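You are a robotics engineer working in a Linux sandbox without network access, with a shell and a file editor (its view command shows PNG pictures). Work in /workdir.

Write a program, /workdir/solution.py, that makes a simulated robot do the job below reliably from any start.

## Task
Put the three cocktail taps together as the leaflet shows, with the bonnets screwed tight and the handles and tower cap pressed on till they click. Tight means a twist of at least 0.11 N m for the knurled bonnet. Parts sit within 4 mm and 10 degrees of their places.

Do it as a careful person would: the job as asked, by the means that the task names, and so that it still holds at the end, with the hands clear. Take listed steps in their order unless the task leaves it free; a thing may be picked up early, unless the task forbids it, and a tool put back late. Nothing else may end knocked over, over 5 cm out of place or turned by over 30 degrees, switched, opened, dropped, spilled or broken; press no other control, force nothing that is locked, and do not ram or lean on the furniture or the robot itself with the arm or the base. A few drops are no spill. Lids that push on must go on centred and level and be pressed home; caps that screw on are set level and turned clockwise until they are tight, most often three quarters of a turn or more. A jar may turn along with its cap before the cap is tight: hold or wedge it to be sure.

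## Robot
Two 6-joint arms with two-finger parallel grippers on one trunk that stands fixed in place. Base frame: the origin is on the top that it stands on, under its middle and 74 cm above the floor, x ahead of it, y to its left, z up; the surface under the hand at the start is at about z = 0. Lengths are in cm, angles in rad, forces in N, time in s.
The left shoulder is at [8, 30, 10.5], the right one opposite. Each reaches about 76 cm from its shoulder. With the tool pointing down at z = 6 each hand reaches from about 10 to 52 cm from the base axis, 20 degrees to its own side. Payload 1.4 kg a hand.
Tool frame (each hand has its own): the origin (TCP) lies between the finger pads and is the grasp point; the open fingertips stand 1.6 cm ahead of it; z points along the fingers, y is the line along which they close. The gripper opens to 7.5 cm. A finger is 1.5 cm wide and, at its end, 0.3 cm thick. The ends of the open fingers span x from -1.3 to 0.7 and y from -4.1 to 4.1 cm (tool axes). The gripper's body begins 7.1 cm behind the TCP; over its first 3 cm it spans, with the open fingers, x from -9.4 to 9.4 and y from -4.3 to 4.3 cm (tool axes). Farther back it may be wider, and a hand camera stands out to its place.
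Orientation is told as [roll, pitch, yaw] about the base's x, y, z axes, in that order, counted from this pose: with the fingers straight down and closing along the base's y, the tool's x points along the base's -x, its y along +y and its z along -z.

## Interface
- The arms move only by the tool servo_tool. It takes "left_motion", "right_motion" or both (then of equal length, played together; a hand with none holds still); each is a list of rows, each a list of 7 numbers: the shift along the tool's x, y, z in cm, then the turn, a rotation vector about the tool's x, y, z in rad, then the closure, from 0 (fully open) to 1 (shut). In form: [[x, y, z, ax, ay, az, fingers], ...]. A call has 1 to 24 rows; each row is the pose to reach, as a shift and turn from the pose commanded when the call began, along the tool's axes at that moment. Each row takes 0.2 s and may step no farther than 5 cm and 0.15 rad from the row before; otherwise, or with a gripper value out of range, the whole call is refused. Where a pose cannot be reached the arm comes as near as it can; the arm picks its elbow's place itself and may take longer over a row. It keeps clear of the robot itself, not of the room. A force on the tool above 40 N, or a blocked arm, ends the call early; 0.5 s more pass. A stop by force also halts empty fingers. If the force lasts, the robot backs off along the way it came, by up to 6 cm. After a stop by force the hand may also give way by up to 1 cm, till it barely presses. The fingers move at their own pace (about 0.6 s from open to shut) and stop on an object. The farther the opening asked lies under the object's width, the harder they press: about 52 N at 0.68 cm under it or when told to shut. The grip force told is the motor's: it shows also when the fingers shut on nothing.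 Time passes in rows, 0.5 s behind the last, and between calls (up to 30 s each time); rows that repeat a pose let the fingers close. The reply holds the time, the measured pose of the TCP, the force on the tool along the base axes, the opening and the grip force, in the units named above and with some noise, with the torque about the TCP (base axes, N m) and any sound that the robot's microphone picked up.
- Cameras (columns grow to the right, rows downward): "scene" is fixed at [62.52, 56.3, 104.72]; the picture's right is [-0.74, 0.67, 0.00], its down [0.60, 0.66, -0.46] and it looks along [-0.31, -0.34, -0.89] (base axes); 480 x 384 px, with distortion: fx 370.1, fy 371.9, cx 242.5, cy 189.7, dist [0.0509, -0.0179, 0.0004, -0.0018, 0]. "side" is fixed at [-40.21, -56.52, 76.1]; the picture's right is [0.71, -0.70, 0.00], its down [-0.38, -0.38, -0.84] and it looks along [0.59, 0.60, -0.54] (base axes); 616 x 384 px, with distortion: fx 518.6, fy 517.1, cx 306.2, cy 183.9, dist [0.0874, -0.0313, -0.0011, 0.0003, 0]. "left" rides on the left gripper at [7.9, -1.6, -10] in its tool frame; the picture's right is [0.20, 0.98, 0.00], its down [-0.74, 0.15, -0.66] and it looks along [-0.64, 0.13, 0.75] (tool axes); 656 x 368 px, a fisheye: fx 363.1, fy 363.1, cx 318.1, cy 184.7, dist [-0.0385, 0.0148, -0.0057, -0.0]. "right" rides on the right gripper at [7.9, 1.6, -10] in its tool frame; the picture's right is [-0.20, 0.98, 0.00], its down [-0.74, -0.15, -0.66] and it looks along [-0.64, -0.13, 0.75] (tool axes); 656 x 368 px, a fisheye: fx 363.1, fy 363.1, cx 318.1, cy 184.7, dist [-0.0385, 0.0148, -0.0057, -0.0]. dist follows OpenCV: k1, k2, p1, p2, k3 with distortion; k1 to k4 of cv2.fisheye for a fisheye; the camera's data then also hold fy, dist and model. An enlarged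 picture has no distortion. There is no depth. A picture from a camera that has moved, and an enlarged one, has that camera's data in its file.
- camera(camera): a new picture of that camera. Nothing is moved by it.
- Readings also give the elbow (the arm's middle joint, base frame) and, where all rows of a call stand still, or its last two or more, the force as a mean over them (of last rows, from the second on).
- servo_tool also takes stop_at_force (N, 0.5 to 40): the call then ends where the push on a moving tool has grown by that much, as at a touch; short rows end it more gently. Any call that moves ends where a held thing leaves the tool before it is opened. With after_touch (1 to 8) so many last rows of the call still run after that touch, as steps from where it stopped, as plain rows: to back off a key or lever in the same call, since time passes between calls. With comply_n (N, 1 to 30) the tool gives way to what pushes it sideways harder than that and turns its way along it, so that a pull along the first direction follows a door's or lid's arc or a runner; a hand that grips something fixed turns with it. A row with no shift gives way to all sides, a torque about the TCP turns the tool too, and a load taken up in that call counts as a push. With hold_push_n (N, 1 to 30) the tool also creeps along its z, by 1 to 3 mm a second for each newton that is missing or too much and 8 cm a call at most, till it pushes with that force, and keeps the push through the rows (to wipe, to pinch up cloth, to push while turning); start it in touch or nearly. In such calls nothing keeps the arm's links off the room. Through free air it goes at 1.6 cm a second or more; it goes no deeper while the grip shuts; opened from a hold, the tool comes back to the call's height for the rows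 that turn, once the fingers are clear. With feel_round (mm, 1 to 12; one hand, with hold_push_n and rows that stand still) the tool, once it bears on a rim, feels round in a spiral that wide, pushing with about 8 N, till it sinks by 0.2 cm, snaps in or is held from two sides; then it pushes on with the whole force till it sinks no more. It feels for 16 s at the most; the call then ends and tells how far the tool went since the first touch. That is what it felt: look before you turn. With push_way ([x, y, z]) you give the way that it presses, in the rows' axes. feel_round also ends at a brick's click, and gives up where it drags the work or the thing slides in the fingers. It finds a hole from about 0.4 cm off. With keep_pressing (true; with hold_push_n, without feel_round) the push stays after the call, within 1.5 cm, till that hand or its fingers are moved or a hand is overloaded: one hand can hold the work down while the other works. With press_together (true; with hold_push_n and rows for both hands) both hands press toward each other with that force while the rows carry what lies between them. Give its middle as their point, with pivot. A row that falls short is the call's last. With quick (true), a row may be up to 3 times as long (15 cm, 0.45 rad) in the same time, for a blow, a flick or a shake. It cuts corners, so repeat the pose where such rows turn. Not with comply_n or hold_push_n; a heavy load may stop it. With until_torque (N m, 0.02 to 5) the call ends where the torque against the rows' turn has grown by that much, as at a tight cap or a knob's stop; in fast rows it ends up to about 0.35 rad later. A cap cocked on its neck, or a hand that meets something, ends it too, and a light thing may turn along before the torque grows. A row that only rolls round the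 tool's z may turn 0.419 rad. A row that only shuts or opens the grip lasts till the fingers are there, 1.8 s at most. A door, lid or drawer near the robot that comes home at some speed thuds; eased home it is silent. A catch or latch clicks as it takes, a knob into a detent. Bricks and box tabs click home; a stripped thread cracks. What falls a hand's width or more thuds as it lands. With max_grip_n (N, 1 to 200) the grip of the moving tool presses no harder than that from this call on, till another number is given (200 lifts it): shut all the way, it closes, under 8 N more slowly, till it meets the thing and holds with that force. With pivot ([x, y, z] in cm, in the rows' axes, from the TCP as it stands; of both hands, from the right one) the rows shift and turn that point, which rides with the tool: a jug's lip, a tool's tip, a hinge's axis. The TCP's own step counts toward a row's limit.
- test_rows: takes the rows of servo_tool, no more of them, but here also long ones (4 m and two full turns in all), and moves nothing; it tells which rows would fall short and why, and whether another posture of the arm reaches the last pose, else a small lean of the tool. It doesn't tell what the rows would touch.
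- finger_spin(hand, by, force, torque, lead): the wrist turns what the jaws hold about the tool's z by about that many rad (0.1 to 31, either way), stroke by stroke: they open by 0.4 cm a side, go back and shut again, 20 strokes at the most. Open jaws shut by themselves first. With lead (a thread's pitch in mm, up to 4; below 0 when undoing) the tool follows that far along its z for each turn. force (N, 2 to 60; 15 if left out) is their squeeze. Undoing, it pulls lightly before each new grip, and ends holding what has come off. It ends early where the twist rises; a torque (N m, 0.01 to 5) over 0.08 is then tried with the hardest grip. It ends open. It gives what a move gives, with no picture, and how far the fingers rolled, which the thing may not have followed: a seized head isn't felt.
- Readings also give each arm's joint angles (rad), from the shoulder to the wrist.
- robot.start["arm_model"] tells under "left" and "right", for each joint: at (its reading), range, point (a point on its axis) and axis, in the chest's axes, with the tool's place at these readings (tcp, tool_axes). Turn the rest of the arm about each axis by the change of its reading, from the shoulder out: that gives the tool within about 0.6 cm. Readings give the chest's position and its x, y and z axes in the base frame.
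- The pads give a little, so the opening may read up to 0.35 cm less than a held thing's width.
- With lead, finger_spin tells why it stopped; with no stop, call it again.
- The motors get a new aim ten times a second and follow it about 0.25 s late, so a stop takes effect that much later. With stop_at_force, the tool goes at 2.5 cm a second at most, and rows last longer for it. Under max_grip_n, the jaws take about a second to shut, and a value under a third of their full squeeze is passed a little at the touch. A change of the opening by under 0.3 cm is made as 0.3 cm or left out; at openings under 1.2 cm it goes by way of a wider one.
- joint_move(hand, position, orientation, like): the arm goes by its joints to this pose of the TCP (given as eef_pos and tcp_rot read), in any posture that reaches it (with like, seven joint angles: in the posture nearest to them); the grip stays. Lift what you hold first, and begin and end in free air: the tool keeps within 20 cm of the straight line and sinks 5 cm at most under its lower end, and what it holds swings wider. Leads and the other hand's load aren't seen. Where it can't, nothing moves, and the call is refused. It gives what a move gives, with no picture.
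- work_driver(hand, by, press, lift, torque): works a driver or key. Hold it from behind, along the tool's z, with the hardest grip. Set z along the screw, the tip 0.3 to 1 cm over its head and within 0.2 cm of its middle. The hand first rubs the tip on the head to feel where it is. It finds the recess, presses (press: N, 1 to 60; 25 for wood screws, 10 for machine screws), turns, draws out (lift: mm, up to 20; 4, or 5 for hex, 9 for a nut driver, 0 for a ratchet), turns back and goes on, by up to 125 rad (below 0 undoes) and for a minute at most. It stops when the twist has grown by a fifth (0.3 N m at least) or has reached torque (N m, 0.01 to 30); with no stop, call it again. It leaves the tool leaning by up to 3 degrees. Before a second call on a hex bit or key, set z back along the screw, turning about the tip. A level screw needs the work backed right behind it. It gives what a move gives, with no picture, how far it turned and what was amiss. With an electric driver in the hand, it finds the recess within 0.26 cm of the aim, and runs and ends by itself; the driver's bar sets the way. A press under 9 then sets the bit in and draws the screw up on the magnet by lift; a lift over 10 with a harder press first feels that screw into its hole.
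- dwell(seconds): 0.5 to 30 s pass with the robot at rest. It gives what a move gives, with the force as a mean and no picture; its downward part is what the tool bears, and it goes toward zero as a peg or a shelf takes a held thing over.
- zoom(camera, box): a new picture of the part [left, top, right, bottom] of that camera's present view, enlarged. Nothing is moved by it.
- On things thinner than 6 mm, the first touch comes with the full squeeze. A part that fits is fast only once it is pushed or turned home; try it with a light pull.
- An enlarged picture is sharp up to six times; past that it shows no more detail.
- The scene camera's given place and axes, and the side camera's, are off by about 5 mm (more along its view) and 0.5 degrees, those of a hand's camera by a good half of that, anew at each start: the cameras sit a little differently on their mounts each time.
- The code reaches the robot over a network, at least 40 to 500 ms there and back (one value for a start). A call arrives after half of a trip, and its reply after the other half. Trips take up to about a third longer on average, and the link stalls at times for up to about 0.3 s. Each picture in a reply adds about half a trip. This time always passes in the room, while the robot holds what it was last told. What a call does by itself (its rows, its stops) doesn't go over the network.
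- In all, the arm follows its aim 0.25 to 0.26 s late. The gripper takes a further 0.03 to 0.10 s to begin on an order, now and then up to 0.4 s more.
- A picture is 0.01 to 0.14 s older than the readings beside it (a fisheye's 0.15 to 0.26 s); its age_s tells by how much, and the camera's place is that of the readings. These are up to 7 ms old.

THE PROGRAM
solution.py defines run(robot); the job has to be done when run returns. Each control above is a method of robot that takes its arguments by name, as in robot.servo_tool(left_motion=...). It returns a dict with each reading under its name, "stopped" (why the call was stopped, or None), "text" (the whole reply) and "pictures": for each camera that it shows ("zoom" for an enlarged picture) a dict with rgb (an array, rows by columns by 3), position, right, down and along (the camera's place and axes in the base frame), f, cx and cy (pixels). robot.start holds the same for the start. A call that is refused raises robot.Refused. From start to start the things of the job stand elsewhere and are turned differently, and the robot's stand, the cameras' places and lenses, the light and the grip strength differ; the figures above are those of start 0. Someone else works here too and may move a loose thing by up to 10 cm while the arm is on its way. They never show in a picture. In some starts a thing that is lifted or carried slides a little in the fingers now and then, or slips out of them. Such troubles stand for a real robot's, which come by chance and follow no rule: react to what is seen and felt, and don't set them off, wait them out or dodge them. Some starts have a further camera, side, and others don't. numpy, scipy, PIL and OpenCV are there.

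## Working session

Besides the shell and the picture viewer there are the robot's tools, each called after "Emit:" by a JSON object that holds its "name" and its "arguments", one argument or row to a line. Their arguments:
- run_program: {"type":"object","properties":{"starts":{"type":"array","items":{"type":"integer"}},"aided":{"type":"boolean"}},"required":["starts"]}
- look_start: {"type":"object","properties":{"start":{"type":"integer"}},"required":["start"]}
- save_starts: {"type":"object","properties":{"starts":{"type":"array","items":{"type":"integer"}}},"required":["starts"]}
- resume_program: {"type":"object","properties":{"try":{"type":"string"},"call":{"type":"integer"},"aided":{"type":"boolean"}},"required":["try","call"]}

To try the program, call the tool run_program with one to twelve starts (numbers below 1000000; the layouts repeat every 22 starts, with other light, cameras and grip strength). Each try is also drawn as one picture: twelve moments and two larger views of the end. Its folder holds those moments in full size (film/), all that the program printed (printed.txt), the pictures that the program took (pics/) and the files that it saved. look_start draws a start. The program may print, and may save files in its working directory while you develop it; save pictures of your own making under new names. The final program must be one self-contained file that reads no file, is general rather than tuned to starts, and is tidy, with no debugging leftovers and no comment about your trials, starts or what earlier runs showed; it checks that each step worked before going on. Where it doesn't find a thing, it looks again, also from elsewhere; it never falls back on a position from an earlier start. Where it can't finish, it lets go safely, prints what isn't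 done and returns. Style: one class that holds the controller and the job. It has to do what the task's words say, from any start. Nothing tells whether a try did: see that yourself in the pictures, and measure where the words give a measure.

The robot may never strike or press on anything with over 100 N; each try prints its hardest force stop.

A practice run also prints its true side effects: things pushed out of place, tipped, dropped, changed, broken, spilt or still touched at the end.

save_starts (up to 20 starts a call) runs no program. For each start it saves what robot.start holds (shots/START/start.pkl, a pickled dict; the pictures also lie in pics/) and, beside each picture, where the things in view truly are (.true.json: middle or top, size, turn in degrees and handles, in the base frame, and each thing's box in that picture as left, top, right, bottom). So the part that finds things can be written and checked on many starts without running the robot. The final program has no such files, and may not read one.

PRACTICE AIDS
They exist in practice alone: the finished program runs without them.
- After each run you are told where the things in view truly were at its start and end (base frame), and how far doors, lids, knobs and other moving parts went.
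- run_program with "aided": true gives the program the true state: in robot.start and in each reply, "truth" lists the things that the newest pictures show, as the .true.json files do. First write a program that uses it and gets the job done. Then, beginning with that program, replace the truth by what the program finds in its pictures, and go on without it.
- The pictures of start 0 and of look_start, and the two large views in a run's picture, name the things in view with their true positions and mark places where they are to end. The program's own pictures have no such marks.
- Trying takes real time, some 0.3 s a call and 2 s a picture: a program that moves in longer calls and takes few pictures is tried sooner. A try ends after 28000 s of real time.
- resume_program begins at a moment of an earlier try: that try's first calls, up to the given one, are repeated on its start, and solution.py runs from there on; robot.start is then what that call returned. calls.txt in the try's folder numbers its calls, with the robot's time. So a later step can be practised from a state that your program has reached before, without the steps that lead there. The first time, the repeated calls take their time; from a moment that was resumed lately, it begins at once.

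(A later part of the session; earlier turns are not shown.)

```bash
cd /workdir; cat src/c_shapes.py src/d_motion.py
```

```text
# ---------------------------------------------------------------- the things

def fingers(width):
    """The gripper's fingers in the tool frame."""
    tip, corner = ($t0x, 0, $t0z), ($b0x, 0, $b0z)
    back = [($a0x, $a0y, $a0z), ($a1x, $a1y, $a1z), ($a2x, $a2y, $a2z)]
    slant = [($b1x, $b1y, $b1z), ($b2x, $b2y, $b2z)]
    pieces = ([tip, corner, *back[:2], slant[0], (0.45, 0, -0.7), (-0.6, 0.15, 1.5), (-2.4, 0.05, -0.6)],
              [*back[1:], slant[1], (0.45, 0, -0.7), (-2.4, 0.05, -0.6), (0.4, 0.4, -6), (0.4, 2.4, -6),
               (-7, 0.6, -6), (-7, 2.3, -6)])
    finger = shape(solids=[ConvexHull(p).equations * [1, 1, 1, -1] for p in pieces],
                   lines=[(tip, corner), (tip, back[0]), back[:2], back[1:], slant])
    hand = joined(*[(np.diag([1, k, 1, 1]) @ shift(y=width / 2), finger) for k in (1, -1)])
    hand.solids.append(block((-9.7, -6.3, -12), (1.1, 6.3, -6.0)))
    return hand


FINGERTIPS = edges(fingers(0), Z, 0.15)[0]
TAPS = (7.8, 0.0, -7.8)
NECK_X, NECK_Z, SLOT_X, SLOT_Z, COLUMN_Z, SEAT_X, PLATE_Z = $fx, 19.4, $sx, $sz, $colz, $seatx, 0.6
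BADGES, FLAT, ROUND = ("red", "orange", "green"), ("tray", "grate"), ("cap", "lever", "bush", "bonnet", "handle")
RACK_ROW = (7.0, 0.0, -7.0)


def tower_shape():
    top = [(-4.8, y, 18.5) for y in (-9.8, -5.5, -2.5, 2.5, 5.5, 9.8)]
    sides = [(x, y, 16.6) for x in (-6.6, -3.0) for y in (-10, -5, -3, 3, 5, 10)]
    column = [(2.6 * np.cos(a), 2.6 * np.sin(a), z) for a in np.arange(6) * 60 * DEG for z in (4, 10)]
    body = shape(
        solids=[cone($cr, 0, $cr, COLUMN_Z, 20), block((-3.2, -1.6, 15), (-1, 1.6, 18.4))]
        + moved(shift(SEAT_X), walls(5.08, 12.59, 0.4, $seatz)),
        lines=frame(SEAT_X - $seata, SEAT_X + $seata, -$seatb, $seatb, $seatz),
        rings=[ring(Z * COLUMN_Z, $cr), ring(Z * COLUMN_Z, $cri), ring(Z * $footz, $fr)]
        + [ring((x, y, PLATE_Z), 0.48) for x in ($wx0, $wx1) for y in ($wy, -$wy)],
        cones=[(Z * 2, Z * 19.9, $cr, $cr)],
        paint=[("brass", p) for p in top + sides + column]
        + [("dark", (x, y, PLATE_Z)) for x in (-15, -9, 1) for y in (-10, -5, 5, 10)])
    tap = shape(
        solids=[block((SLOT_X - $sw, -$sl, 18), (SLOT_X + $sw, $sl, SLOT_Z)),
                rod((NECK_X, 0, 16.5), (NECK_X, 0, NECK_Z), $fro, 12), rod((-6.5, 0, 16.4), (-11.4, 0, 16.4), 1.2),
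                rod((-6.5, 0, 16.4), (-7.7, 0, 16.4), 1.6), rod((-11.2, 0, 16.4), (-12.5, 0, 15.3), 0.9, 6),
                rod((-12.6, 0, 15.6), (-13.07, 0, 12.3), 0.55, 8)],
        lines=frame(SLOT_X - $hw, SLOT_X + $hw, -$hl, $hl, SLOT_Z)
        + frame(SLOT_X - $sw, SLOT_X + $sw, -$sl, $sl, SLOT_Z),
        rings=[ring((NECK_X, 0, NECK_Z), r) for r in ($fro, $fri)],
        cones=[((NECK_X, 0, 17.7), (NECK_X, 0, NECK_Z - 0.1), $fro, $fro),
               (($sp0x, 0, 14.4), ($sp1x, 0, 12.6), $sp0r, $sp0r)])
    bar = rounded(($bx0, -$by, $bz0), ($bx1, $by, $bz1), $br)
    plate = rounded(($px0, -$py, $pz0), ($px1, $py, PLATE_Z), $pr)
    return joined(*[(np.eye(4), s) for s in (body, bar, plate)], *[(shift(y=y), tap) for y in TAPS])


def badge_shape(colour):
    disc = lathe([(0, -$dt), ($dr, -$dt), ($dr, $dt), (0, $dt)],
                 [(colour, (x, y, z)) for x, y in ((1.5, 0), (-1.5, 0), (1.2, 1.2), (-1.2, -1.2)) for z in (0.4, -0.4)])
    tab = shape(solids=[block((-0.25, -$tabw, 0), (0.25, $tabw, 1.7))],
                lines=[((x, y, 0.2), (x, y, 1.6)) for x in (-0.25, 0.25) for y in (-$tabw, $tabw)]
                + frame(-$tabt, $tabt, -$tabb, $tabb, $tabz))
    middle = shift(z=$dz) @ turn(1, np.pi / 2)
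    return altered(joined((middle, disc), (np.eye(4), tab)), disc=middle)


def rack_shape():
    board = shape(solids=[block((-$rx0, -$ry, 0), ($rx1, $ry, 1.4))],
                  lines=frame(-$rx0, $rx1, -$ry, $ry, 1.4) + frame(-$rx2, $rx3, -$ry2, $ry2, 0),
                  paint=[("wood", (x, y, 1.4)) for x in (-6, -2.7, 2.7, 6) for y in (-9.5, -3.5, 3.5, 9.5)])
    holder = shape(solids=[block((-0.75, -1.45, 1.4), (0.75, 1.45, $holdz))])
    return joined((np.eye(4), board), *[(shift(y=y), holder) for y in RACK_ROW])


def tray_shape():
    a, b, h = $traya, $trayb, 2.2

    def sides(a, b, z):
        return [((x, 0.6 - b, z), (x, b - 0.6, z)) for x in (a, -a)] + [((0.6 - a, y, z), (a - 0.6, y, z)) for y in (b, -b)]

    return shape(solids=[block((-a, -b, 0), (a, b, 0.15)), *walls(a, b, 0.15, h)],
                 lines=sides($rima, $rimb, h) + sides(a, b, $trayl),
                 soft=frame(-$trayc, $trayc, -$trayd, $trayd, 0.15))


def grate_shape():
    a, b, h = $ga, $gb, $gh
    bars = shape(solids=[block((-a, -b, 0.8), (a, b, h))]
                 + [block((x - 0.2, -b, 0), (x + 0.2, b, h)) for x in (a - 0.2, 0.2 - a)],
                 lines=frame(-a, a, -b, b, h) + [((x, -b, 0), (x, b, 0)) for x in (a, -a)]
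                 + [((-3.5, y + d, h), (3.5, y + d, h)) for y in np.linspace(-$gs, $gs, 18) for d in ($gw, -$gw)],
                 paint=[("dark", (x, y, h)) for x in (-3, 0, 3) for y in np.linspace(-10.5, 10.5, 8)])
    tab = rounded((-$gta, -$gtb, h), ($gta, $gtb, $gtz), 0.1)
    return joined((np.eye(4), bars), (shift(y=$gty), tab), (shift(y=-$gty), tab))


def leaflet_shape():
    corners = [(0, -21, 0.3), (0, 21, 0.3), (14.85, 21, 26), (14.85, -21, 26)]
    return shape(solids=[ConvexHull(corners + [(17, 21, 0), (17, -21, 0)]).equations * [1, 1, 1, -1]],
                 lines=zip(corners, corners[1:] + corners[:1]),
                 paint=[("white", (14.85 * k, y, 0.4 + 25.7 * k)) for k in (0.03, 0.5, 0.97) for y in (-20, -9, 9, 20)])


SHAPES = {
    "leaflet": leaflet_shape(),
    "tower": tower_shape(), "rack": rack_shape(), "tray": tray_shape(), "grate": grate_shape(),
    **{colour: badge_shape(colour) for colour in BADGES},
    "cap": lathe([(0, 0), ($c0r, 0), ($c0r, $c0z), ($c1r, $c0z), ($c1r, $c1z), ($c2r, $c2z), (0.5, $c3z), (0, $c3z)],
                 [("brass", (x, y, 2.7)) for x in (-1.2, 1.2) for y in (-1.2, 1.2)]),
    "lever": lathe([(0, 0), ($l0r, 0), ($l1r, $l1z), ($l1r, $l2z), ($l2r, $l3z), ($l2r, $l4z), ($l3r, 4.6), (0, 4.6)]),
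    "bush": lathe([(0, 0), ($ur, 0), ($ur3, $uz), ($ur2, $uH), ($uh, $uH), ($uh, 0.9)],
                  [("white", (x, y, 1.0)) for x in (-0.5, 0.5) for y in (-0.5, 0.5)]),
    "bonnet": lathe([(0, 0), ($nr, 0), ($nr, $nz), ($nr2, 2.2), ($nh, 2.2), ($nh, 2.0)], [("dark", Z * 2.2)]),
    "handle": lathe([(0, 0), ($h0r, 0), ($h0r, $h0z), ($h1r, $h0z), ($h2r, $h2z), ($h3r, $h3z), ($h4r, $h4z),
                     ($h5r, $h5z), (0.3, 8.2), (0, 8.2)]),
}
SHAPES["stocked rack"] = joined((np.eye(4), SHAPES["rack"]), *[
    (shift(x, y, 1.4), altered(SHAPES[kind], paint=[])) for y in RACK_ROW
    for x, kind in ((0, "red"), (5.2, "handle"))])
HULLS = {kind: hull(s, 1.5) for kind, s in SHAPES.items()}
BOUNDS = {kind: np.percentile(hull(s, 0.2), (0, 100), axis=0) + [[-0.5], [0.5]] for kind, s in SHAPES.items()}
# How a thing may lie once it has fallen, and how high the tops are on which it may land.
RESTS = {kind: [toppled(SHAPES[kind], a * DEG) for a in angles] for kind, angles in {
    "tray": (0,), "grate": (0,), "cap": (0, 90, 180), "bonnet": (0, 90, 180), "bush": (0, 90), "lever": (0, 94.4),
    "handle": (0, 86.6), **dict.fromkeys(BADGES, (0, 90))}.items()}
TOPS = {"tower": PLATE_Z, "rack": 1.4, "tray": 0.15, "grate": 1.5}
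# What a fit has to reach to count: the share of its edges found, its colours, and the share of it that shows.
PROOF = {"leaflet": (0.72, 0.4, 0.5), "stocked rack": (0.68, 0.35, 0.55), "grate": (0.7, 0, 0.45),
         "tray": (0.66, 0, 0.6), "cap": (0.65, 0.5, 0.45), "bush": (0.6, 0.5, 0.7), "bonnet": (0.52, 0, 0.75),
         "lever": (0.5, 0, 0.5), "handle": (0.6, 0, 0.5), **dict.fromkeys(BADGES, (0.55, 0.3, 0.5))}
# The things on the table, the most striking first, and the score from which a place is worth a closer look.
LIKELY = {"leaflet": 0.4, "stocked rack": 0.38, "grate": 0.42, "tray": 0.42, "cap": 0.42, "bush": 0.55, "bonnet": 0.25}
RANK = {kind: i for i, kind in enumerate(LIKELY)}
TABLE = np.array([[-38.0, -52.0], [32.0, 58.0]])       # the top about the tower; walls stand behind and to the left
SPOTS = np.mgrid[TABLE[0, 0]:TABLE[1, 0] + 1:2, TABLE[0, 1]:TABLE[1, 1] + 1:2, 0:1][..., 0].transpose(1, 2, 0)


def thing_at(kind, pose):
    return Record(kind=kind, pose=pose, lost=pose is None, fell=False, tumbled=False, placed=False, done=False)


def is_round(kind, pose):
    """Whether a thing at a pose is the same however it is turned on the table."""
    return kind in ROUND and abs(pose[2, 2]) > 0.7


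def alike(kind, pose):
    """The poses at which a thing lies as it does at the given one."""
    poses = pose @ turn(2, np.arange(0, 360, 10 if kind in ROUND else 180) * DEG)
    if kind == "bush" and pose[2, 2] < 0.7:
        return np.vstack([poses, poses @ shift(z=1) @ turn(1, np.pi)])
    return poses[:1] if kind in BADGES and pose[2, 2] > 0.7 else poses


def covers(thing, points):
    """Which points lie within the outline of a thing, seen from above."""
    back = inv(levelled(thing.pose, 0))
    outer, local = apply(back @ thing.pose, HULLS[thing.kind])[:, :2], apply(back, points)[:, :2]
    return ((local > outer.min(0) - 0.5) & (local < outer.max(0) + 0.5)).all(1)


def propped(kind, flat, out, slope):
    """The pose of a flat thing with the side that lies toward out raised."""
    half = BOUNDS[kind][1] - 0.5
    return flat @ twist(np.r_[-out * half, np.cross(out, Z) * slope]) @ shift(*out * half)


def holds(spot, width, tilts, best, yaws=(0,), bite=0.1, floor=0.12, margin=2.2, cost=0.0, out=0 * X):
    """Ways to hold a thing, with the fingers reaching past a spot on it by bite, but no lower than floor.
    out leads away from the thing where it is held by a wall."""
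    ways = []
    for tilt, yaw in product(tilts, yaws):
        pose = shift(*spot) @ pointing(tilt, yaw) @ shift(-np.clip(tilt / 100, -0.3, 0.15), 0, bite - 1.6)
        lowest = apply(pose, [(0.6, 0, 1.6), (-0.65, 0, 1.5), (-1.3, 0, 0.7)])[:, 2].min()
        ways.append(Record(pose=shift(z=max(floor - lowest, 0)) @ pose, width=width, opening=min(width + margin, 7.5),
                           cost=cost + 0.03 * abs(tilt - best), out=out))
    return ways


def rescue(kind, height, width, yaws=(0, 180), margin=2.2):
    """Ways to pick up a thing that has fallen over, at a height on its axis."""
    return [altered(hold, pose=inv(rest) @ hold.pose) for rest in RESTS[kind][1:] for spot in [apply(rest, height * Z)]
            for hold in holds(spot, width, range(-50, 55, 10), 0, yaws, min(spot[2], 1.2), 0.08, margin)]


def both_sides(ways):
    return ways + [altered(hold, pose=turn(2, np.pi) @ hold.pose, out=-hold.out) for hold in ways]


def faces(spots, normal, thickness):
    """Where a wall, and its like at the other side of a thing, can be pushed: (spot, way)."""
    return [(np.multiply(spot, (k, k, 1)) - way * thickness / 2, way)
            for spot in spots for k in (1, -1) for way in (normal, -normal)]


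def part(holds, squeeze, depth, lift, rescue=(), aside=0.0, faces=(), click=False):
    """depth: how far it goes in. lift: how far it is raised to be carried. aside: how far beside its place
    it is set down, to be pushed there."""
    return Record(holds=holds, squeeze=squeeze, depth=depth, lift=lift, rescue=list(rescue), aside=aside, faces=faces,
                  click=click)


GYRATION = 7.0      # how far from their middle the friction of the tray and the grate acts
LOW, STEEP = range(-30, 50, 10), (-40, -30, -20, -10, 0, 10, *range(20, 55, 5), 60, 70)
PARTS = {
    "tray": part(both_sides(holds((0, 11.87, 0), 0.35, LOW, 10, (0, 180), floor=0.65, cost=0.5, out=Y)
                            + [hold for y in (0, -8, 8) for hold in holds(
                                (4.37, y, 0), 0.35, LOW, 10, (90, -90), floor=0.65, cost=abs(y) / 5, out=X)]),
                 200, 0.63, 3.0, aside=3.7,
                 faces=faces([(4.35, y, 1.15) for y in (0, -3, 3, -9, 9)], X, 0.3) + faces([(0, 11.85, 1.15)], Y, 0.3)),
    "grate": part(both_sides(holds((0, 11, 1.85), 1.05, LOW, 15, (0, 180), floor=1.7, out=Y)), 200, 1.8, 3.0, aside=4.0,
                  faces=faces([(0, 11, 2.1)], Y, 1.04) + faces([(0, 11, 2.1)], X, 2.4)),
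    "cap": part(holds(0.9 * Z, 5.4, STEEP, 20), 60, 0.95, 3.0, rescue("cap", 1.5, 5.4), click=True),
    "lever": part(holds(2.4 * Z, 0.8, range(15, 80, 5), 25, bite=0.3), 40, 1.6, 3.6, rescue("lever", 2.9, 0.8)),
    "bush": part(holds(0.38 * Z, 1.9, STEEP, 25), 25, 3.0, 4.4, rescue("bush", 0.65, 1.9)),
    "bonnet": part(holds(0.4 * Z, 2.9, STEEP, 25), 40, 3.3, 4.9, rescue("bonnet", 1.0, 2.9)),
    "handle": part(holds(5.2 * Z, 2.36, range(25, 75, 5), 35, bite=0.6), 60, 1.5, 4.0, rescue("handle", 5.8, 2.36),
                   click=True),
    **dict.fromkeys(BADGES, part(
        holds(3.6 * Z, 0.62, range(25, 75, 5), 35, (90, -90))
        + [altered(hold, pose=shift(z=-0.9) @ hold.pose)
           for hold in holds(4.0 * Z, 5.0, range(25, 95, 5), 35, (0, 180), 1.4, margin=1.3)],
        40, 1.4, 3.6, rescue("red", 4.0, 5.0, (0, 30, -30, 180, 150, -150), 1.6)))}

# The leaflet's steps, each a list of parts with their places.
TAP_PARTS = {"lever": 17.8, "bush": 19.4, "bonnet": 19.1, "handle": 20.9}
THREAD = 0.5        # how far a bonnet sinks as it is screwed down
STROKE_STEP = 7.5 * DEG
STEPS = [[("tray", shift(SEAT_X, 0, PLATE_Z))], [("grate", shift(SEAT_X, 0, 1.0))], [("cap", shift(z=19.0))],
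         [(colour, shift(SLOT_X, y, 18.6)) for colour, y in zip(BADGES, TAPS)]] \
    + [[(kind, shift(NECK_X, y, z)) for y in taps] for taps in (TAPS[:1], TAPS[1:]) for kind, z in TAP_PARTS.items()]


Setback = RuntimeError      # a step did not go as planned and has to be tried anew
TROUBLES = (Setback, ValueError)


class TapAssembly:
    """The controller of the two arms and the job."""

    def __init__(self, robot):
        self.robot = robot
        self.reply = robot.start
        self.random = np.random.default_rng(0)
        self.sounds = []
        self.stand = np.eye(4)      # the robot's base frame in the world
        self.cameras = [Record(name=name, lens=picture)
                        for name, picture in robot.start["pictures"].items() if name not in SIDE]
        self.things = []
        self.piece = None           # the thing that is being mounted
        self.todo = sum(STEPS, [])
        self.room = []
        self.unseen = []            # where things may stand that are not found yet
        self.doubts = []            # finds that have shown only once: (thing, its pose before, the sight)
        self.arms = []
        for hand in SIDE:
            arm = Record(name=hand, lens=robot.start["pictures"][hand], width=7.5, squeeze=None, held=None,
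                         flaws=USUAL_FLAWS, sights=[], drift=np.eye(4), barred=[])
            arm.read = read_pose(robot.start, hand)
            arm.eye = inv(self.footing(arm) @ arm.read) @ make_view(arm.lens).pose      # the camera in the tool frame
            self.arms.append(arm)

    # ------------------------------------------------------------ where the arms truly are

    @staticmethod
    def footing(arm):
        return shift(6, 30 * SIDE[arm.name])

    def foot(self, arm, flaws):
        return arm.drift @ self.stand @ self.footing(arm) @ twist(flaws[:6])

    @staticmethod
    def bend(q, flaws):
        """How far the joints truly stand from their readings: offsets, and sag under the links' weight."""
        return np.r_[0, flaws[6:11]] + gravity_torques(q) @ (np.eye(4, 6, 1) * flaws[11:, None])

    def frames(self, arm, q, flaws=None):
        flaws = arm.flaws if flaws is None else flaws
        foot = self.foot(arm, flaws)
        return [foot @ F for F in chain(q + self.bend(q, flaws))]

    @staticmethod
    def joints(arm):
        return solve_joints(arm.read)

    @staticmethod
    def within_limits(q):
        return ((q > LIMITS[0] - 0.005) & (q < LIMITS[1] + 0.005)).all()

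    def tool(self, arm):
        return self.frames(arm, self.joints(arm))[6]

    def joints_for(self, arm, poses):
        """The readings at which the tool truly stands at these poses."""
        true = q = solve_joints(inv(self.foot(arm, arm.flaws)) @ poses)
        for _ in range(2):
            q = true - self.bend(q, arm.flaws)
        return q

    def learn(self, arm, view, seen, truly, doubt):
        """Refits the arm's flaws, given that a thing that truly stands at a pose, within doubt, was seen."""
        cover = inv(seen.info + np.diag([0.01] * 3 + [1.0] * 3)) + np.diag(np.square(doubt))
        arm.sights.append((view.joints, inv(self.frames(arm, view.joints)[6]) @ seen.pose, inv(truly),
                           inv(np.linalg.cholesky(cover))))
        q, in_tool, back, weight = (np.array(v) for v in zip(*arm.sights))

        def misfit(flaws):
            off = weight @ untwist(back @ self.frames(arm, q, flaws)[6] @ in_tool)[..., None]
            return np.r_[off.ravel(), (flaws - USUAL_FLAWS) / FLAW_SPREAD]

        arm.flaws = least_squares(misfit, arm.flaws, x_scale=FLAW_SPREAD, loss="soft_l1", f_scale=2, max_nfev=20).x

    # ------------------------------------------------------------ keeping clear

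    def balls(self, arm, q, width, load=None):
        """Middles (posture, ball, xyz) and radii of the balls that make up an arm and its load."""
        F = self.frames(arm, q)
        groups = [(6, hand_balls(arm.name, width))] + [(i, np.array(b)) for i, b in LINK_BALLS.items()]
        if load is not None:
            points = HULLS[load.kind]
            cell = max(np.ptp(points, axis=0).max() / 12, 0.7)
            points = apply(load.grip, points[np.unique(np.round(points / cell), axis=0, return_index=True)[1]])
            groups.append((6, np.c_[points, np.full(len(points), 0.1)]))
        middles = [b[:, :3] @ np.swapaxes(F[i][:, :3, :3], 1, 2) + F[i][:, None, :3, 3] for i, b in groups]
        return np.concatenate(middles, 1), np.concatenate([b[:, 3] for _, b in groups])

    def gaps(self, arm, q, width, load=None, but=(), finesse=1.0, alone=False):
        """For each posture, the arm's gaps to its joints' limits, to itself, to the room, to where things are unseen,
        to the things and to the other arm. The fingers' gaps count finesse times."""
        wrist = SHOULDER[0] + np.sin(q[:, 1:4].cumsum(1)) @ [UPPER_ARM, FOREARM, WRIST]
        spare = np.minimum(np.minimum(q - LIMITS[0], LIMITS[1] - q).min(1), 0.4 * q[:, 2] ** 2)
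        gaps = np.tile(np.nan_to_num(np.minimum(150 * spare - 4, wrist - 4), nan=-9.0), (6, 1))
        ok = gaps[0] > -5
        if not ok.any():
            return gaps
        middles, radii = self.balls(arm, q[ok], width, load)
        far = np.array([middles[..., 2], *np.full((3, *middles.shape[:2]), 99.0)])
        for i, S in [(0, S) for S in self.room] + [(1, S) for S in self.unseen]:
            far[i] = np.minimum(far[i], (middles @ S[:, :3].T - S[:, 3]).max(2))
        for thing in self.things:
            if thing.lost or thing is arm.held or any(thing is b for b in but):
                continue
            local = apply(inv(thing.pose), middles)
            lo, hi = BOUNDS[thing.kind]
            near = np.maximum(lo - local, local - hi).max(2) < radii + 3
            if near.any():
                far[2, near] = np.minimum(far[2, near], distance(local[near], SHAPES[thing.kind].solids))
        for other in self.arms:
            if other is not arm and not alone:
                their, sizes = self.balls(other, self.joints(other)[None], other.width, other.held)
                near = np.maximum(their[0].min(0) - middles, middles - their[0].max(0)).max(2) < 12
                far[3, near] = (cdist(middles[near], their[0]) - sizes - 2).min(1, initial=99)
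        far -= radii
        far[..., :FINGER_BALLS] *= finesse
        upper = np.flatnonzero(radii == LINK_BALLS[1][0][3])
        hand = middles[:, FINGER_BALLS:upper[0], None] - middles[:, None, upper]
        own = (norm(hand, axis=3) - radii[FINGER_BALLS:upper[0], None] - radii[upper]).min((1, 2))
        gaps[1:, ok] = [np.minimum(own, 2 * leeway(arm.name, q[ok]) - 0.3), *far.min(2)]
        return gaps

    def route(self, arm, start, goal):
        """Postures between which the arm goes freely from start to goal."""
        ends = np.array([start, goal])
        if not self.within_limits(goal):
            raise Setback("a pose is out of the %s arm's reach" % arm.name)
        slack = self.gaps(arm, ends, arm.width, arm.held) - 0.15
        slack = np.maximum(slack.min(0), np.minimum(slack, 0.5))
        barred = [q for q in arm.barred if not near_any(q, ends)]

        def blocked(q):
            need = np.minimum((slack[:, None] + 0.12 * norm((q[:, None] - ends) * LEVERS, axis=2)).min(2), 2.2)
            return (self.gaps(arm, q, arm.width, arm.held) < need).any(0) | near_any(q, barred)

        def free(path):
            return not blocked(spaced(path, 1.5)).any()

        def toll(q):
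            """A way counts more where it raises or tips a load."""
            if not arm.held:
                return np.ones(len(q))
            load = self.frames(arm, np.vstack([ends, q]))[6] @ arm.held.grip
            return 1 + np.maximum(load[2:, 2, 3] - load[:2, 2, 3].max() - 3, 0) / 3 \
                + 5 * norm(load[2:, :3, 2] - load[1, :3, 2], axis=1)

        def effort(path):
            q = spaced(path, 4)
            return norm(np.diff(q, axis=0) * LEVERS, axis=1) @ np.convolve(toll(q), (1, 1), "valid")

        if free(ends):
            return ends
        q, ways = ends, []
        for wide in (0.15, 0.3, *[0.6] * 14):
            more = self.scatter(arm, ends, wide)
            q = np.vstack([q, more[~blocked(more)]])
            path = cheapest_way(q, toll(q), free)
            ways += [] if path is None else [path]
            if ways and (toll(ways[-1]).max() < 2.5 or len(ways) > 7):
                break
        if not ways:
            raise Setback("no free way for the %s arm" % arm.name)
        path = min(ways, key=effort)
        least = effort(path)
        for _ in range(20 * len(path)):         # takes out detours, of all joints or of some
            q = spaced(path, 5)
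            i, j = np.sort(self.random.choice(len(q), 2, replace=False))
            some = self.random.random(6) < self.random.choice((0.3, 1))
            part = np.where(some, np.linspace(q[i], q[j], j + 1 - i), q[i:j + 1])
            other = np.vstack([q[:i], part, q[j + 1:]])
            if effort(other) < 0.98 * least and free(part):
                path, least = other, effort(other)
        return path

    def scatter(self, arm, ends, wide, count=1000):
        """Postures about the way between two. In many of them a load is only shifted and turned level."""
        share = self.random.uniform(-0.1, 1.1, (count, 1)).clip(0, 1)
        noise = self.random.normal(size=(count, 6)) * wide
        q = ends[0] + share * (ends[1] - ends[0]) + noise * self.random.random((count, 1)) * 1.5
        if arm.held:
            way = line(*self.frames(arm, ends)[6] @ arm.held.grip)
            way = way[(share[:, 0] * (len(way) - 1)).astype(int)]
            loads = turn(2, 2.5 * noise[:, 3]) @ way
            loads[:, :3, 3] = way[:, :3, 3] + noise[:, :3] * [22, 22, 6] + 2 * Z
            q = np.vstack([q[:count // 3], self.joints_for(arm, loads @ inv(arm.held.grip))])
        return q[np.isfinite(q).all(1)]

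    # ------------------------------------------------------------ moving

    def call(self, name, **arguments):
        try:
            reply = getattr(self.robot, name)(**arguments)
        except self.robot.Refused as refusal:
            raise Setback("the robot refused a call: %s" % refusal) from None
        if "t" in reply:
            self.reply = reply
            for arm in self.arms:
                arm.read = read_pose(reply, arm.name)
        self.sounds += [line for line in reply["text"].splitlines() if line.startswith("heard")]
        return reply

    def play(self, arm, poses, **options):
        """Sends poses in the arm's own frame as rows. Gives why the arm stopped short, if it did."""
        closure = 1 - (arm.width if arm.squeeze is None else arm.squeeze) / 7.5
        aim = arm.read
        poses = [P for A, B in zip([aim, *poses], poses) for P in line(A, B, 4.5, 0.145)[1:]]
        for i in range(0, len(poses), 24):
            rows = [[*map(float, untwist(inv(aim) @ P)), float(closure)] for P in poses[i:i + 24]]
            reply = self.call("servo_tool", **{arm.name + "_motion": rows}, **options)
            aim = poses[i:i + 24][-1]
            stop = reply["stopped"] or next((k for k in reply if "out of reach" in k), None)
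            if arm.held and self.reply[arm.name + "_width"] < arm.held.hold.width / 2:
                thing, arm.held = arm.held, None
                thing.pose, thing.lost, thing.fell = self.tool(arm) @ thing.grip, True, True
                raise Setback("the %s slipped out of the fingers" % thing.kind)
            if stop:
                return stop
        return None

    def travel(self, arm, goal):
        """Goes to a posture by a free way."""
        self.swing(arm, self.route(arm, self.joints(arm), goal))

    def swing(self, arm, path):
        q = spaced(path, 0.3)
        poses = chain(q)[6]
        steps = untwist(inv(poses[:-1]) @ poses[1:])
        way = np.r_[0, np.maximum(norm(steps[:, :3], axis=1) / 3.0, norm(steps[:, 3:], axis=1) / 0.11).cumsum()]
        marks = np.linspace(0, way[-1], 2 + int(way[-1]))[1:]
        rows = list(poses[np.searchsorted(way, marks - 1e-9)])
        stop = self.play(arm, rows + rows[-1:] * 2)
        if stop:
            ahead = norm((q - self.joints(arm)) * LEVERS, axis=1).argmin() + 12
            arm.barred.append(q[min(ahead, len(q) - 1)])
            raise Setback("the %s arm stopped on its way: %s" % (arm.name, stop))

    def slide(self, arm, goal, step=1.0, rest=2, **options):
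        """Moves the tool straight to a pose in the world. Gives why it stopped short, if it did."""
        q = self.joints_for(arm, goal)
        if not self.within_limits(q):
            raise Setback("a pose is out of the %s arm's reach" % arm.name)
        rows = list(line(arm.read, chain(q)[6], step, 0.06)[1:])
        return self.play(arm, rows + rows[-1:] * rest, **options)

    def open_to(self, arm, width):
        if arm.squeeze is not None or abs(width - arm.width) > 0.05:
            arm.width, arm.squeeze = width, None
            self.play(arm, [arm.read] * 2)
```

```bash
cd /workdir; cat src/e_look.py src/e_more.py
```

```text
    # ------------------------------------------------------------ looking

    def zoom(self, camera, middle, reach):
        size = np.array(camera.lens["rgb"].shape[1::-1])
        middle = np.clip(np.array([camera.lens["cx"], camera.lens["cy"]]) + middle, 30, size - 30)
        box = np.r_[np.maximum(middle - reach, 0), np.minimum(middle + reach, size)]
        view = make_view(self.call("zoom", camera=camera.name, box=[float(v) for v in box])["pictures"]["zoom"])
        view.camera = camera
        return view

    def snap(self, arm, point, half):
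        """An enlarged picture by the arm's camera that takes in half a width about a point in the world."""
        x, y, z = apply(inv(self.tool(arm) @ arm.eye), point)
        f, r = arm.lens["f"], np.hypot(x, y)
        angle = np.arctan2(r, z)
        angle *= 1 + sum(k * angle ** (2 * i + 2) for i, k in enumerate(arm.lens["dist"]))
        view = self.zoom(arm, f * angle * np.array([x, y]) / r, max(45, f * np.arctan2(half, np.hypot(r, z))))
        view.pose, view.joints = self.tool(arm) @ arm.eye, self.joints(arm)
        return view

    def look(self, camera, point, half, but=()):
        """The same by any camera, with all that may hide something in the picture."""
        if camera.name in SIDE:
            view = self.snap(camera, point, half)
        else:
            x, y, z = apply(inv(camera.pose), point)
            scale = camera.lens["f"] / z
            view = self.zoom(camera, np.array([x, y]) * scale, max(35, half * scale))
            view.pose = camera.pose
        view.screens = self.solids(but)
        for arm in self.arms:
            F = self.frames(arm, self.joints(arm))
            ends = [F[i][:3, 3] for i in range(5)] + [apply(F[6], (-4.35, 0, -7))]
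            view.screens += [rod(a, b, 3.8, 6) for a, b in zip(ends, ends[1:3 if arm is camera else None])]
            view.screens += moved(F[6], fingers(self.reply[arm.name + "_width"]).solids)
        return view

    def pose_of(self, thing):
        return next((self.tool(arm) @ thing.grip for arm in self.arms if arm.held is thing), thing.pose)

    def viewpoints(self, arm, point, near, far, gap=2.5, count=4000, alone=False):
        """Free postures in which the arm's camera has a point before it, and where the camera then is."""
        tilt, yaw, roll, u, v, depth = self.random.uniform((-25, 0, -25, -0.25, -0.35, near),
                                                           (65, 360, 25, 0.25, 0.05, far), (count, 6)).T
        rays = np.c_[u, v, np.ones(count)]
        poses = pointing(tilt, yaw) @ turn(0, roll * DEG)
        in_tool = apply(arm.eye, rays * (depth / norm(rays, axis=1))[:, None])
        poses[:, :3, 3] = point - (poses[:, :3, :3] @ in_tool[..., None])[..., 0]
        q = self.joints_for(arm, poses)
        ok = (self.gaps(arm, q, 7.5, arm.held, alone=alone).min(0) > gap) & ~near_any(q, arm.barred)
        return q[ok], poses[ok] @ arm.eye

    def parking(self, arm):
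        return np.array([0.35 * SIDE[arm.name], -0.55, 1.55, 1.55, 0.0, 0.0])

    def use(self, arm):
        """Takes the other arm out of the way."""
        for other in self.arms:
            if other is not arm and np.abs(self.joints(other) - self.parking(other)).max() > 0.1:
                self.travel(other, self.parking(other))
                other.drift = np.eye(4)

    def find_tower(self):
        """Sets the world frame on the tower, as the room's cameras show it."""
        views, tower = [self.zoom(camera, 0, 999) for camera in self.cameras], SHAPES["tower"]
        poses = [shift(x, y) @ turn(2, a * DEG) for x in (25, 55) for y in (-30, 0, 30) for a in range(0, 360, 12)]
        close = [search(tower, [M @ turn(2, a * DEG) for a in range(-9, 10, 3)], views, square(2.5, 0.5), 0.5)[0]
                 for _, M, _ in search(tower, poses, views, square(15, 1.5), 1.5, 4, 6)]
        M = max(close, key=lambda found: found[0])[1]
        seen = [fit(tower, M, [view], [1, 1, 0.7, 0.01, 0.01, 0.03], (3, 2, 1, 0.8)) for view in views]
        if max(s.match for s in seen) < 0.5:
            raise Setback("the tower was not found")
        self.stand = inv(levelled(max(seen, key=lambda s: s.match).pose, 0))
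        for camera, view, s in zip(self.cameras, views, seen):
            camera.pose = (inv(s.pose) if s.match > 0.5 else self.stand) @ view.pose
        self.things = [thing_at("tower", np.eye(4))]
        for arm in self.arms:
            arm.flaws, arm.sights = USUAL_FLAWS, []
        self.room = [np.array([[-1.0, 0, 0, -TABLE[1][0]]]), np.array([[0, -1.0, 0, -TABLE[1][1]]])] \
            + moved(self.stand, [cone(4.5, 0, 4.5, 10), rod((0, 0, 7), (-25, 0, 66), 3)] + [
                S for y in (30, -30) for S in moved(shift(6, y), [cone(4, 0, 6.5, 16), block((-3.6, -10, 0), (3.6, 10, 0.2))])])

    def gauge_camera(self, arm):
        """Finds how the camera sits on its mount, from its own fingers."""
        for _ in range(3):
            view = self.snap(arm, apply(self.tool(arm), (0, 0, -0.8)), 7)
            view.pose = arm.eye
            seen = fit(fingers(self.reply[arm.name + "_width"]), np.eye(4), [view], [0.3] * 3 + [0.005] * 3,
                       (16, 10, 6, 3, 1.5, 0.8), arm.eye)
            if seen.match > 0.7:
                arm.eye = inv(seen.pose) @ arm.eye
                return
            self.swing(arm, [self.joints(arm), self.joints(arm) - [0, 0, 0, 0.15, 0, 0]])
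        raise Setback("the %s hand's camera does not show its fingers" % arm.name)

    def sight_tower(self, arm):
        """Takes a picture of the whole tower and learns the arm's flaws from it."""
        tower, pivot = SHAPES["tower"], shift(-7, 0, 10)
        view = self.look(arm, pivot[:3, 3], 22, self.things[:1])
        ray = pivot[:3, 3] - view.pose[:3, 3]
        ray /= norm(ray)
        across = np.cross(ray, Z) / norm(np.cross(ray, Z))
        offsets = square(6, 0.6) @ [across, np.cross(ray, across), ray]
        starts = []
        for roll, depth in product((-6, -3, 0, 3, 6), (-1.5, 0, 1.5)):
            M = pivot @ twist(np.r_[depth * ray, roll * DEG * ray]) @ inv(pivot)
            table = scores(tower, M, [view], offsets, 0.6)
            starts.append((table.max(), shift(*offsets[table.argmax()]) @ M))
        starts.sort(key=lambda s: -s[0])
        seen = max((fit(tower, M, [view], [2] * 3 + [0.1] * 3, (8, 5, 3, 2, 1.2, 0.8), pivot) for _, M in starts[:4]),
                   key=lambda s: s.match)
        if seen.match > 0.72:
            seen.pose = seen.pose @ pivot
            self.learn(arm, view, seen, pivot, [0.05] * 3 + [0.002] * 3)
        return seen.match > 0.72

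    def gauge_arm(self, arm):
        """Looks at the tower from postures that differ much, to learn where the hand truly is."""
        self.use(arm)
        q, eyes = self.viewpoints(arm, (-7, 0, 11), 24, 42, gap=4.5)
        q = q[eyes[:, 2, 3] > 22]
        far = 200 - norm((q - self.joints(arm)) * LEVERS, axis=1)
        for n in range(min(8, len(q))):
            goal = q[far.argmax()]
            self.travel(arm, goal)
            if self.sight_tower(arm):
                self.search_views(self.panoramas([*self.cameras, arm]), ["leaflet"], False)
            if len(arm.sights) >= 4:
                return
            far = np.minimum(far if n else np.inf, norm((q - goal) * [1, 1, 1, 1, 1, 0.5], axis=1))
        if len(arm.sights) < 2:
            raise Setback("the %s hand's camera does not find the tower" % arm.name)

    # ------------------------------------------------------------ finding the loose things

    def solids(self, but=()):
        return [S for thing in self.things if not thing.lost and not any(thing is b for b in but)
                for S in moved(self.pose_of(thing), SHAPES[thing.kind].solids)]

    def occupied(self, points, things):
        """Which points lie within the outline of a thing or of the robot's stand, seen from above."""
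        return np.any([distance(points * [1, 1, 0] + 0.1 * Z, self.room) < 0]
                      + [covers(thing, points) for thing in things if not thing.lost], 0)

    def floors(self, points, thing):
        """How high a missing thing would lie at each of the points; NaN where it cannot be, or be told from another."""
        heights = np.where(self.occupied(points, []) | (norm((points - self.stand[:3, 3])[:, :2], axis=1) < 10), np.nan, 0)
        for other in self.things:
            if not other.lost and other.pose[2, 3] < 10 and RANK.get(other.kind, 0) <= RANK.get(thing.kind, 99):
                top = other.pose[2, 3] + TOPS.get(other.kind, np.nan) if thing.fell else np.nan
                heights = np.maximum(heights, np.where(covers(other, points), top, 0))
        return np.zeros(len(points)) if thing.fell and thing.kind in FLAT else heights.round(1)

    def inspect(self, camera, thing, reach, aim=None, known=False):
        """Looks closely at a thing. Gives its pose, if it shows within reach of where it should be."""
        lo, hi = BOUNDS[thing.kind]
        middle = shift(*apply(thing.pose, (lo + hi) / 2))
        view = self.look(camera, middle[:3, 3] if aim is None else aim, norm(hi - lo) / 2 + reach, [thing])
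        yaws = (0,) if is_round(thing.kind, thing.pose) else (0, -4, 4)
        poses = [middle @ turn(2, a * DEG) @ inv(middle) @ thing.pose for a in yaws]
        lean = 0.04 if thing.fell else 0.01
        if thing.fell and thing.kind in FLAT and not known:
            poses += [propped(thing.kind, pose, out, rise / abs(out @ (hi - lo)))
                      for pose in poses for out in (X, -X, Y, -Y) for rise in (1, 2, 3)]
        seen = track(SHAPES[thing.kind], poses, view, reach, [1, 1, 0.3, lean, lean, 0.1 if len(yaws) > 1 else 1e-4],
                     inv(thing.pose) @ middle, True, 180 if thing.pose[2, 2] < 0.7 and not known else 12 * thing.fell)
        match, paint, share = PROOF[thing.kind]
        seen.sure = seen.match > match - 0.05 and seen.share > 0.2 if known \
            else seen.match > match and seen.paint >= paint and seen.share > share
        seen.view = view
        return seen

    def scan(self, view, thing, count):
        """The likeliest poses in a view of a missing thing."""
        kind, spots, found = thing.kind, SPOTS.reshape(-1, 3), []
        size = np.ptp(BOUNDS[kind], axis=0)[:2].max()
        step = np.clip(size / 16, 0.3, 1.5)
        half = step * round(min(20, 0.2 * view.pose[2, 3] / step))
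        floors = self.floors(spots, thing)
        shown = shows(view, spots + np.outer(np.nan_to_num(floors) + 1, Z)).reshape(SPOTS.shape[:2])
        floors[~maximum_filter(shown, 1 + 2 * int(size / 9)).ravel()] = np.nan
        for floor, rest in product(np.unique(floors[floors > -1]), RESTS[kind] if thing.fell else [np.eye(4)]):
            mask = np.pad((floors == floor).reshape(SPOTS.shape[:2]), 1)
            yaws = range(-32, 33, 8) if kind == "leaflet" else (0,) if is_round(kind, rest) \
                else range(0, 171 if kind in FLAT else 353, 8)
            poses = [shift(*tile + floor * Z) @ turn(2, a * DEG) @ rest for a in yaws
                     for tile in np.unique(np.round(spots[floors == floor] / (2 * half)), axis=0) * 2 * half]

            def allowed(places):
                return mask[tuple(np.clip((places[:, :2] - TABLE[0]) / 2 + 1.5, 0, np.add(SPOTS.shape[:2], 1))
                                  .astype(int).T)]

            found += search(SHAPES[kind], poses, [altered(view, screens=[])], square(half, step), step, count,
                            max(2, size / 4), allowed)
        found.sort(key=lambda place: -place[0])
        return [M for score, M, _ in found[:count] if score > (0.2 if thing.fell else LIKELY[kind])]

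    def outlooks(self, cameras, near, radius, count):
        """Views of the table about a point, each of where earlier ones showed least."""
        spots = SPOTS[::2, ::2].reshape(-1, 3) + Z
        spots = spots[~self.occupied(spots, self.things)]
        need = np.exp(-np.square(norm(spots[:, :2] - near[:2], axis=1) / radius))
        around = np.exp(-np.square(cdist(spots, spots) / 12))
        for n in range(count):
            middle = spots[(around @ need).argmax()]
            for camera in cameras(middle):
                view = self.look(camera, middle, min(radius, 22))
                need[shows(view, spots)] *= 0.3
                yield view
            need[norm(spots - middle, axis=1) < 9] *= 0.5

    def overhead(self, point):
        """Brings the camera of a free hand high over a point. Gives its arm, if one gets there."""
        options = []
        for arm in self.arms:
            if arm.held is None:
                q, eyes = self.viewpoints(arm, point, 26, 45, alone=True)
                options += [(eye[2] / norm(eye - point) - norm((p - self.joints(arm)) * LEVERS) / 400, arm, p)
                            for p, eye in zip(q, eyes[:, :3, 3]) if not hidden(point[None], eye, self.solids())[0]]
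        if not options:
            return []
        _, arm, q = max(options, key=lambda option: option[0])
        self.go_and_look(arm, q)
        return [arm]

    def go_and_look(self, arm, q):
        self.use(arm)
        arm.drift = np.eye(4)
        self.travel(arm, q)
        self.open_to(arm, 7.5)

    def missing(self, kinds):
        return [thing for thing in self.things if thing.lost and thing.kind in kinds]

    def panoramas(self, cameras):
        return (self.look(camera, np.array([0, 0, 8.0]), 99) for camera in cameras)

    def search_views(self, views, kinds=LIKELY, confirming=True):
        """Goes through views till no thing of these kinds is missing."""
        while self.missing(kinds) and (view := next(views, None)):
            for kind in kinds:
                wanted = self.missing([kind])
                for M in self.scan(view, wanted[-1], len(wanted) + 2) if wanted else ():
                    if wanted and self.floors(M[None, :3, 3], wanted[-1])[0] > -1:
                        seen = self.inspect(view.camera, altered(wanted[-1], pose=M), 1 if kind in ROUND else 5)
                        if seen.sure:
                            self.doubts += [(wanted[-1], wanted[-1].pose, seen)] * (kind != "leaflet")
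                            self.note(wanted.pop(), seen)
            if confirming:
                self.confirm()

    def note(self, thing, seen):
        """Takes a find down. Less striking things that were thought to stand at that place are missing again."""
        thing.pose, thing.lost = seen.pose if thing.fell else levelled(seen.pose, 0), False
        thing.tumbled |= thing.fell
        for other in self.things:
            if RANK.get(other.kind, 0) > RANK.get(thing.kind, 99) and not (other.lost or other.done or thing.fell):
                other.lost = covers(thing, other.pose[None, :3, 3])[0]

    def confirm(self):
        """Looks from elsewhere at the things that have shown only once. Those that do not show again are missing."""
        self.doubts.sort(key=lambda doubt: doubt[2].pose[1, 3])
        while self.doubts:
            thing, before, first = self.doubts[-1]
            if not thing.lost:
                reach = 1 if first.view.camera.name in SIDE else 3
                seen = self.inspect(self.face(thing, first.view.pose[:3, 3]), thing, reach, None, True)
                off = norm((seen.pose - thing.pose) @ np.r_[BOUNDS[thing.kind].mean(0), 1])
                thing.pose, thing.lost = before, True
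                if seen.sure and off < reach + (1 if thing.kind in FLAT else 0.4) and self.possible(thing, seen.pose):
                    self.note(thing, seen)
                    if thing.kind == "stocked rack":
                        self.unpack(thing, (first, seen))
            self.doubts.pop()

    def possible(self, thing, pose):
        """Whether a thing seen at a pose is not another that is known, nor the rim of the tray's seat."""
        off = inv(STEPS[0][0][1]) @ pose
        return self.floors(pose[None, :3, 3], thing)[0] > -1 \
            and not (thing.kind == "tray" and norm(off[:2, 3]) < 2.5 and abs(off[0, 0]) > 0.99 and off[2, 3] < -0.25)

    def unpack(self, rack, sights):
        """Takes down what stands in the rack, the badges by their colours."""
        holders = [shift(0, y, 1.4) for y in RACK_ROW]
        colours = max(permutations(BADGES), key=lambda order: sum(
            painted(SHAPES[colour], seen.pose @ at, seen.view)[0] for colour, at in zip(order, holders) for seen in sights))
        rack.kind = "rack"
        for colour, at in zip(colours, holders):
            self.things += [thing_at(kind, rack.pose @ at @ shift(x, 0, z))
                            for kind, x, z in ((colour, 0, 0), ("handle", 5.2, 0), ("lever", -5.2, -0.9))]

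    def survey(self):
        """Finds all things, and meanwhile learns where the hands truly are."""
        self.things += [thing_at(kind, None) for kind in (*LIKELY, "bush", "bush", "bonnet", "bonnet")]
        self.doubts, middle = [], np.array([-10.0, 0, 0])
        self.search_views(self.panoramas(self.cameras), list(LIKELY)[:4], False)
        self.search_views(self.outlooks(lambda point: self.cameras, middle, 40, 5), LIKELY, False)
        low, behind = block((-99, -99, 0), (99, 99, 10)), block((9, -99, 0), (99, 99, 28))
        for arm in self.arms:
            self.unseen = [low] + [behind] * len(self.missing(["leaflet"]))
            self.gauge_camera(arm)
            self.gauge_arm(arm)
        self.unseen = [low] + [behind] * len(self.missing(["leaflet"]))
        self.confirm()
        self.search_views(self.outlooks(self.overhead, middle, 40, 24))
        self.unseen = [behind] * len(self.missing(["leaflet"]))

    def find_again(self, thing):
        """Looks for a thing that is not where it was: there again, near there, then all over the table."""
        near = np.array([-10.0, 0, 0]) if thing.pose is None else thing.pose[:3, 3] * [1, 1, 0]
        self.unseen.append(block((-99, -99, 0), (99, 99, 9)))
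        if thing.pose is not None and not thing.fell:
            seen = self.inspect(self.face(thing), thing, 1, None, True)
            if seen.sure:
                thing.pose, thing.lost = seen.pose, False
        for cameras, radius, count in ((self.overhead, 14, 4), (lambda point: self.cameras, 14, 2),
                                       (self.overhead, 40, 14), (lambda point: self.cameras, 40, 5)):
            thing.fell |= thing.kind not in LIKELY and thing.lost
            self.search_views(self.outlooks(cameras, near, radius, count), [thing.kind])
        self.unseen.pop()
        if thing.lost:
            thing.fell = thing.kind in PARTS
            raise Setback("the %s was not found" % thing.kind)
```

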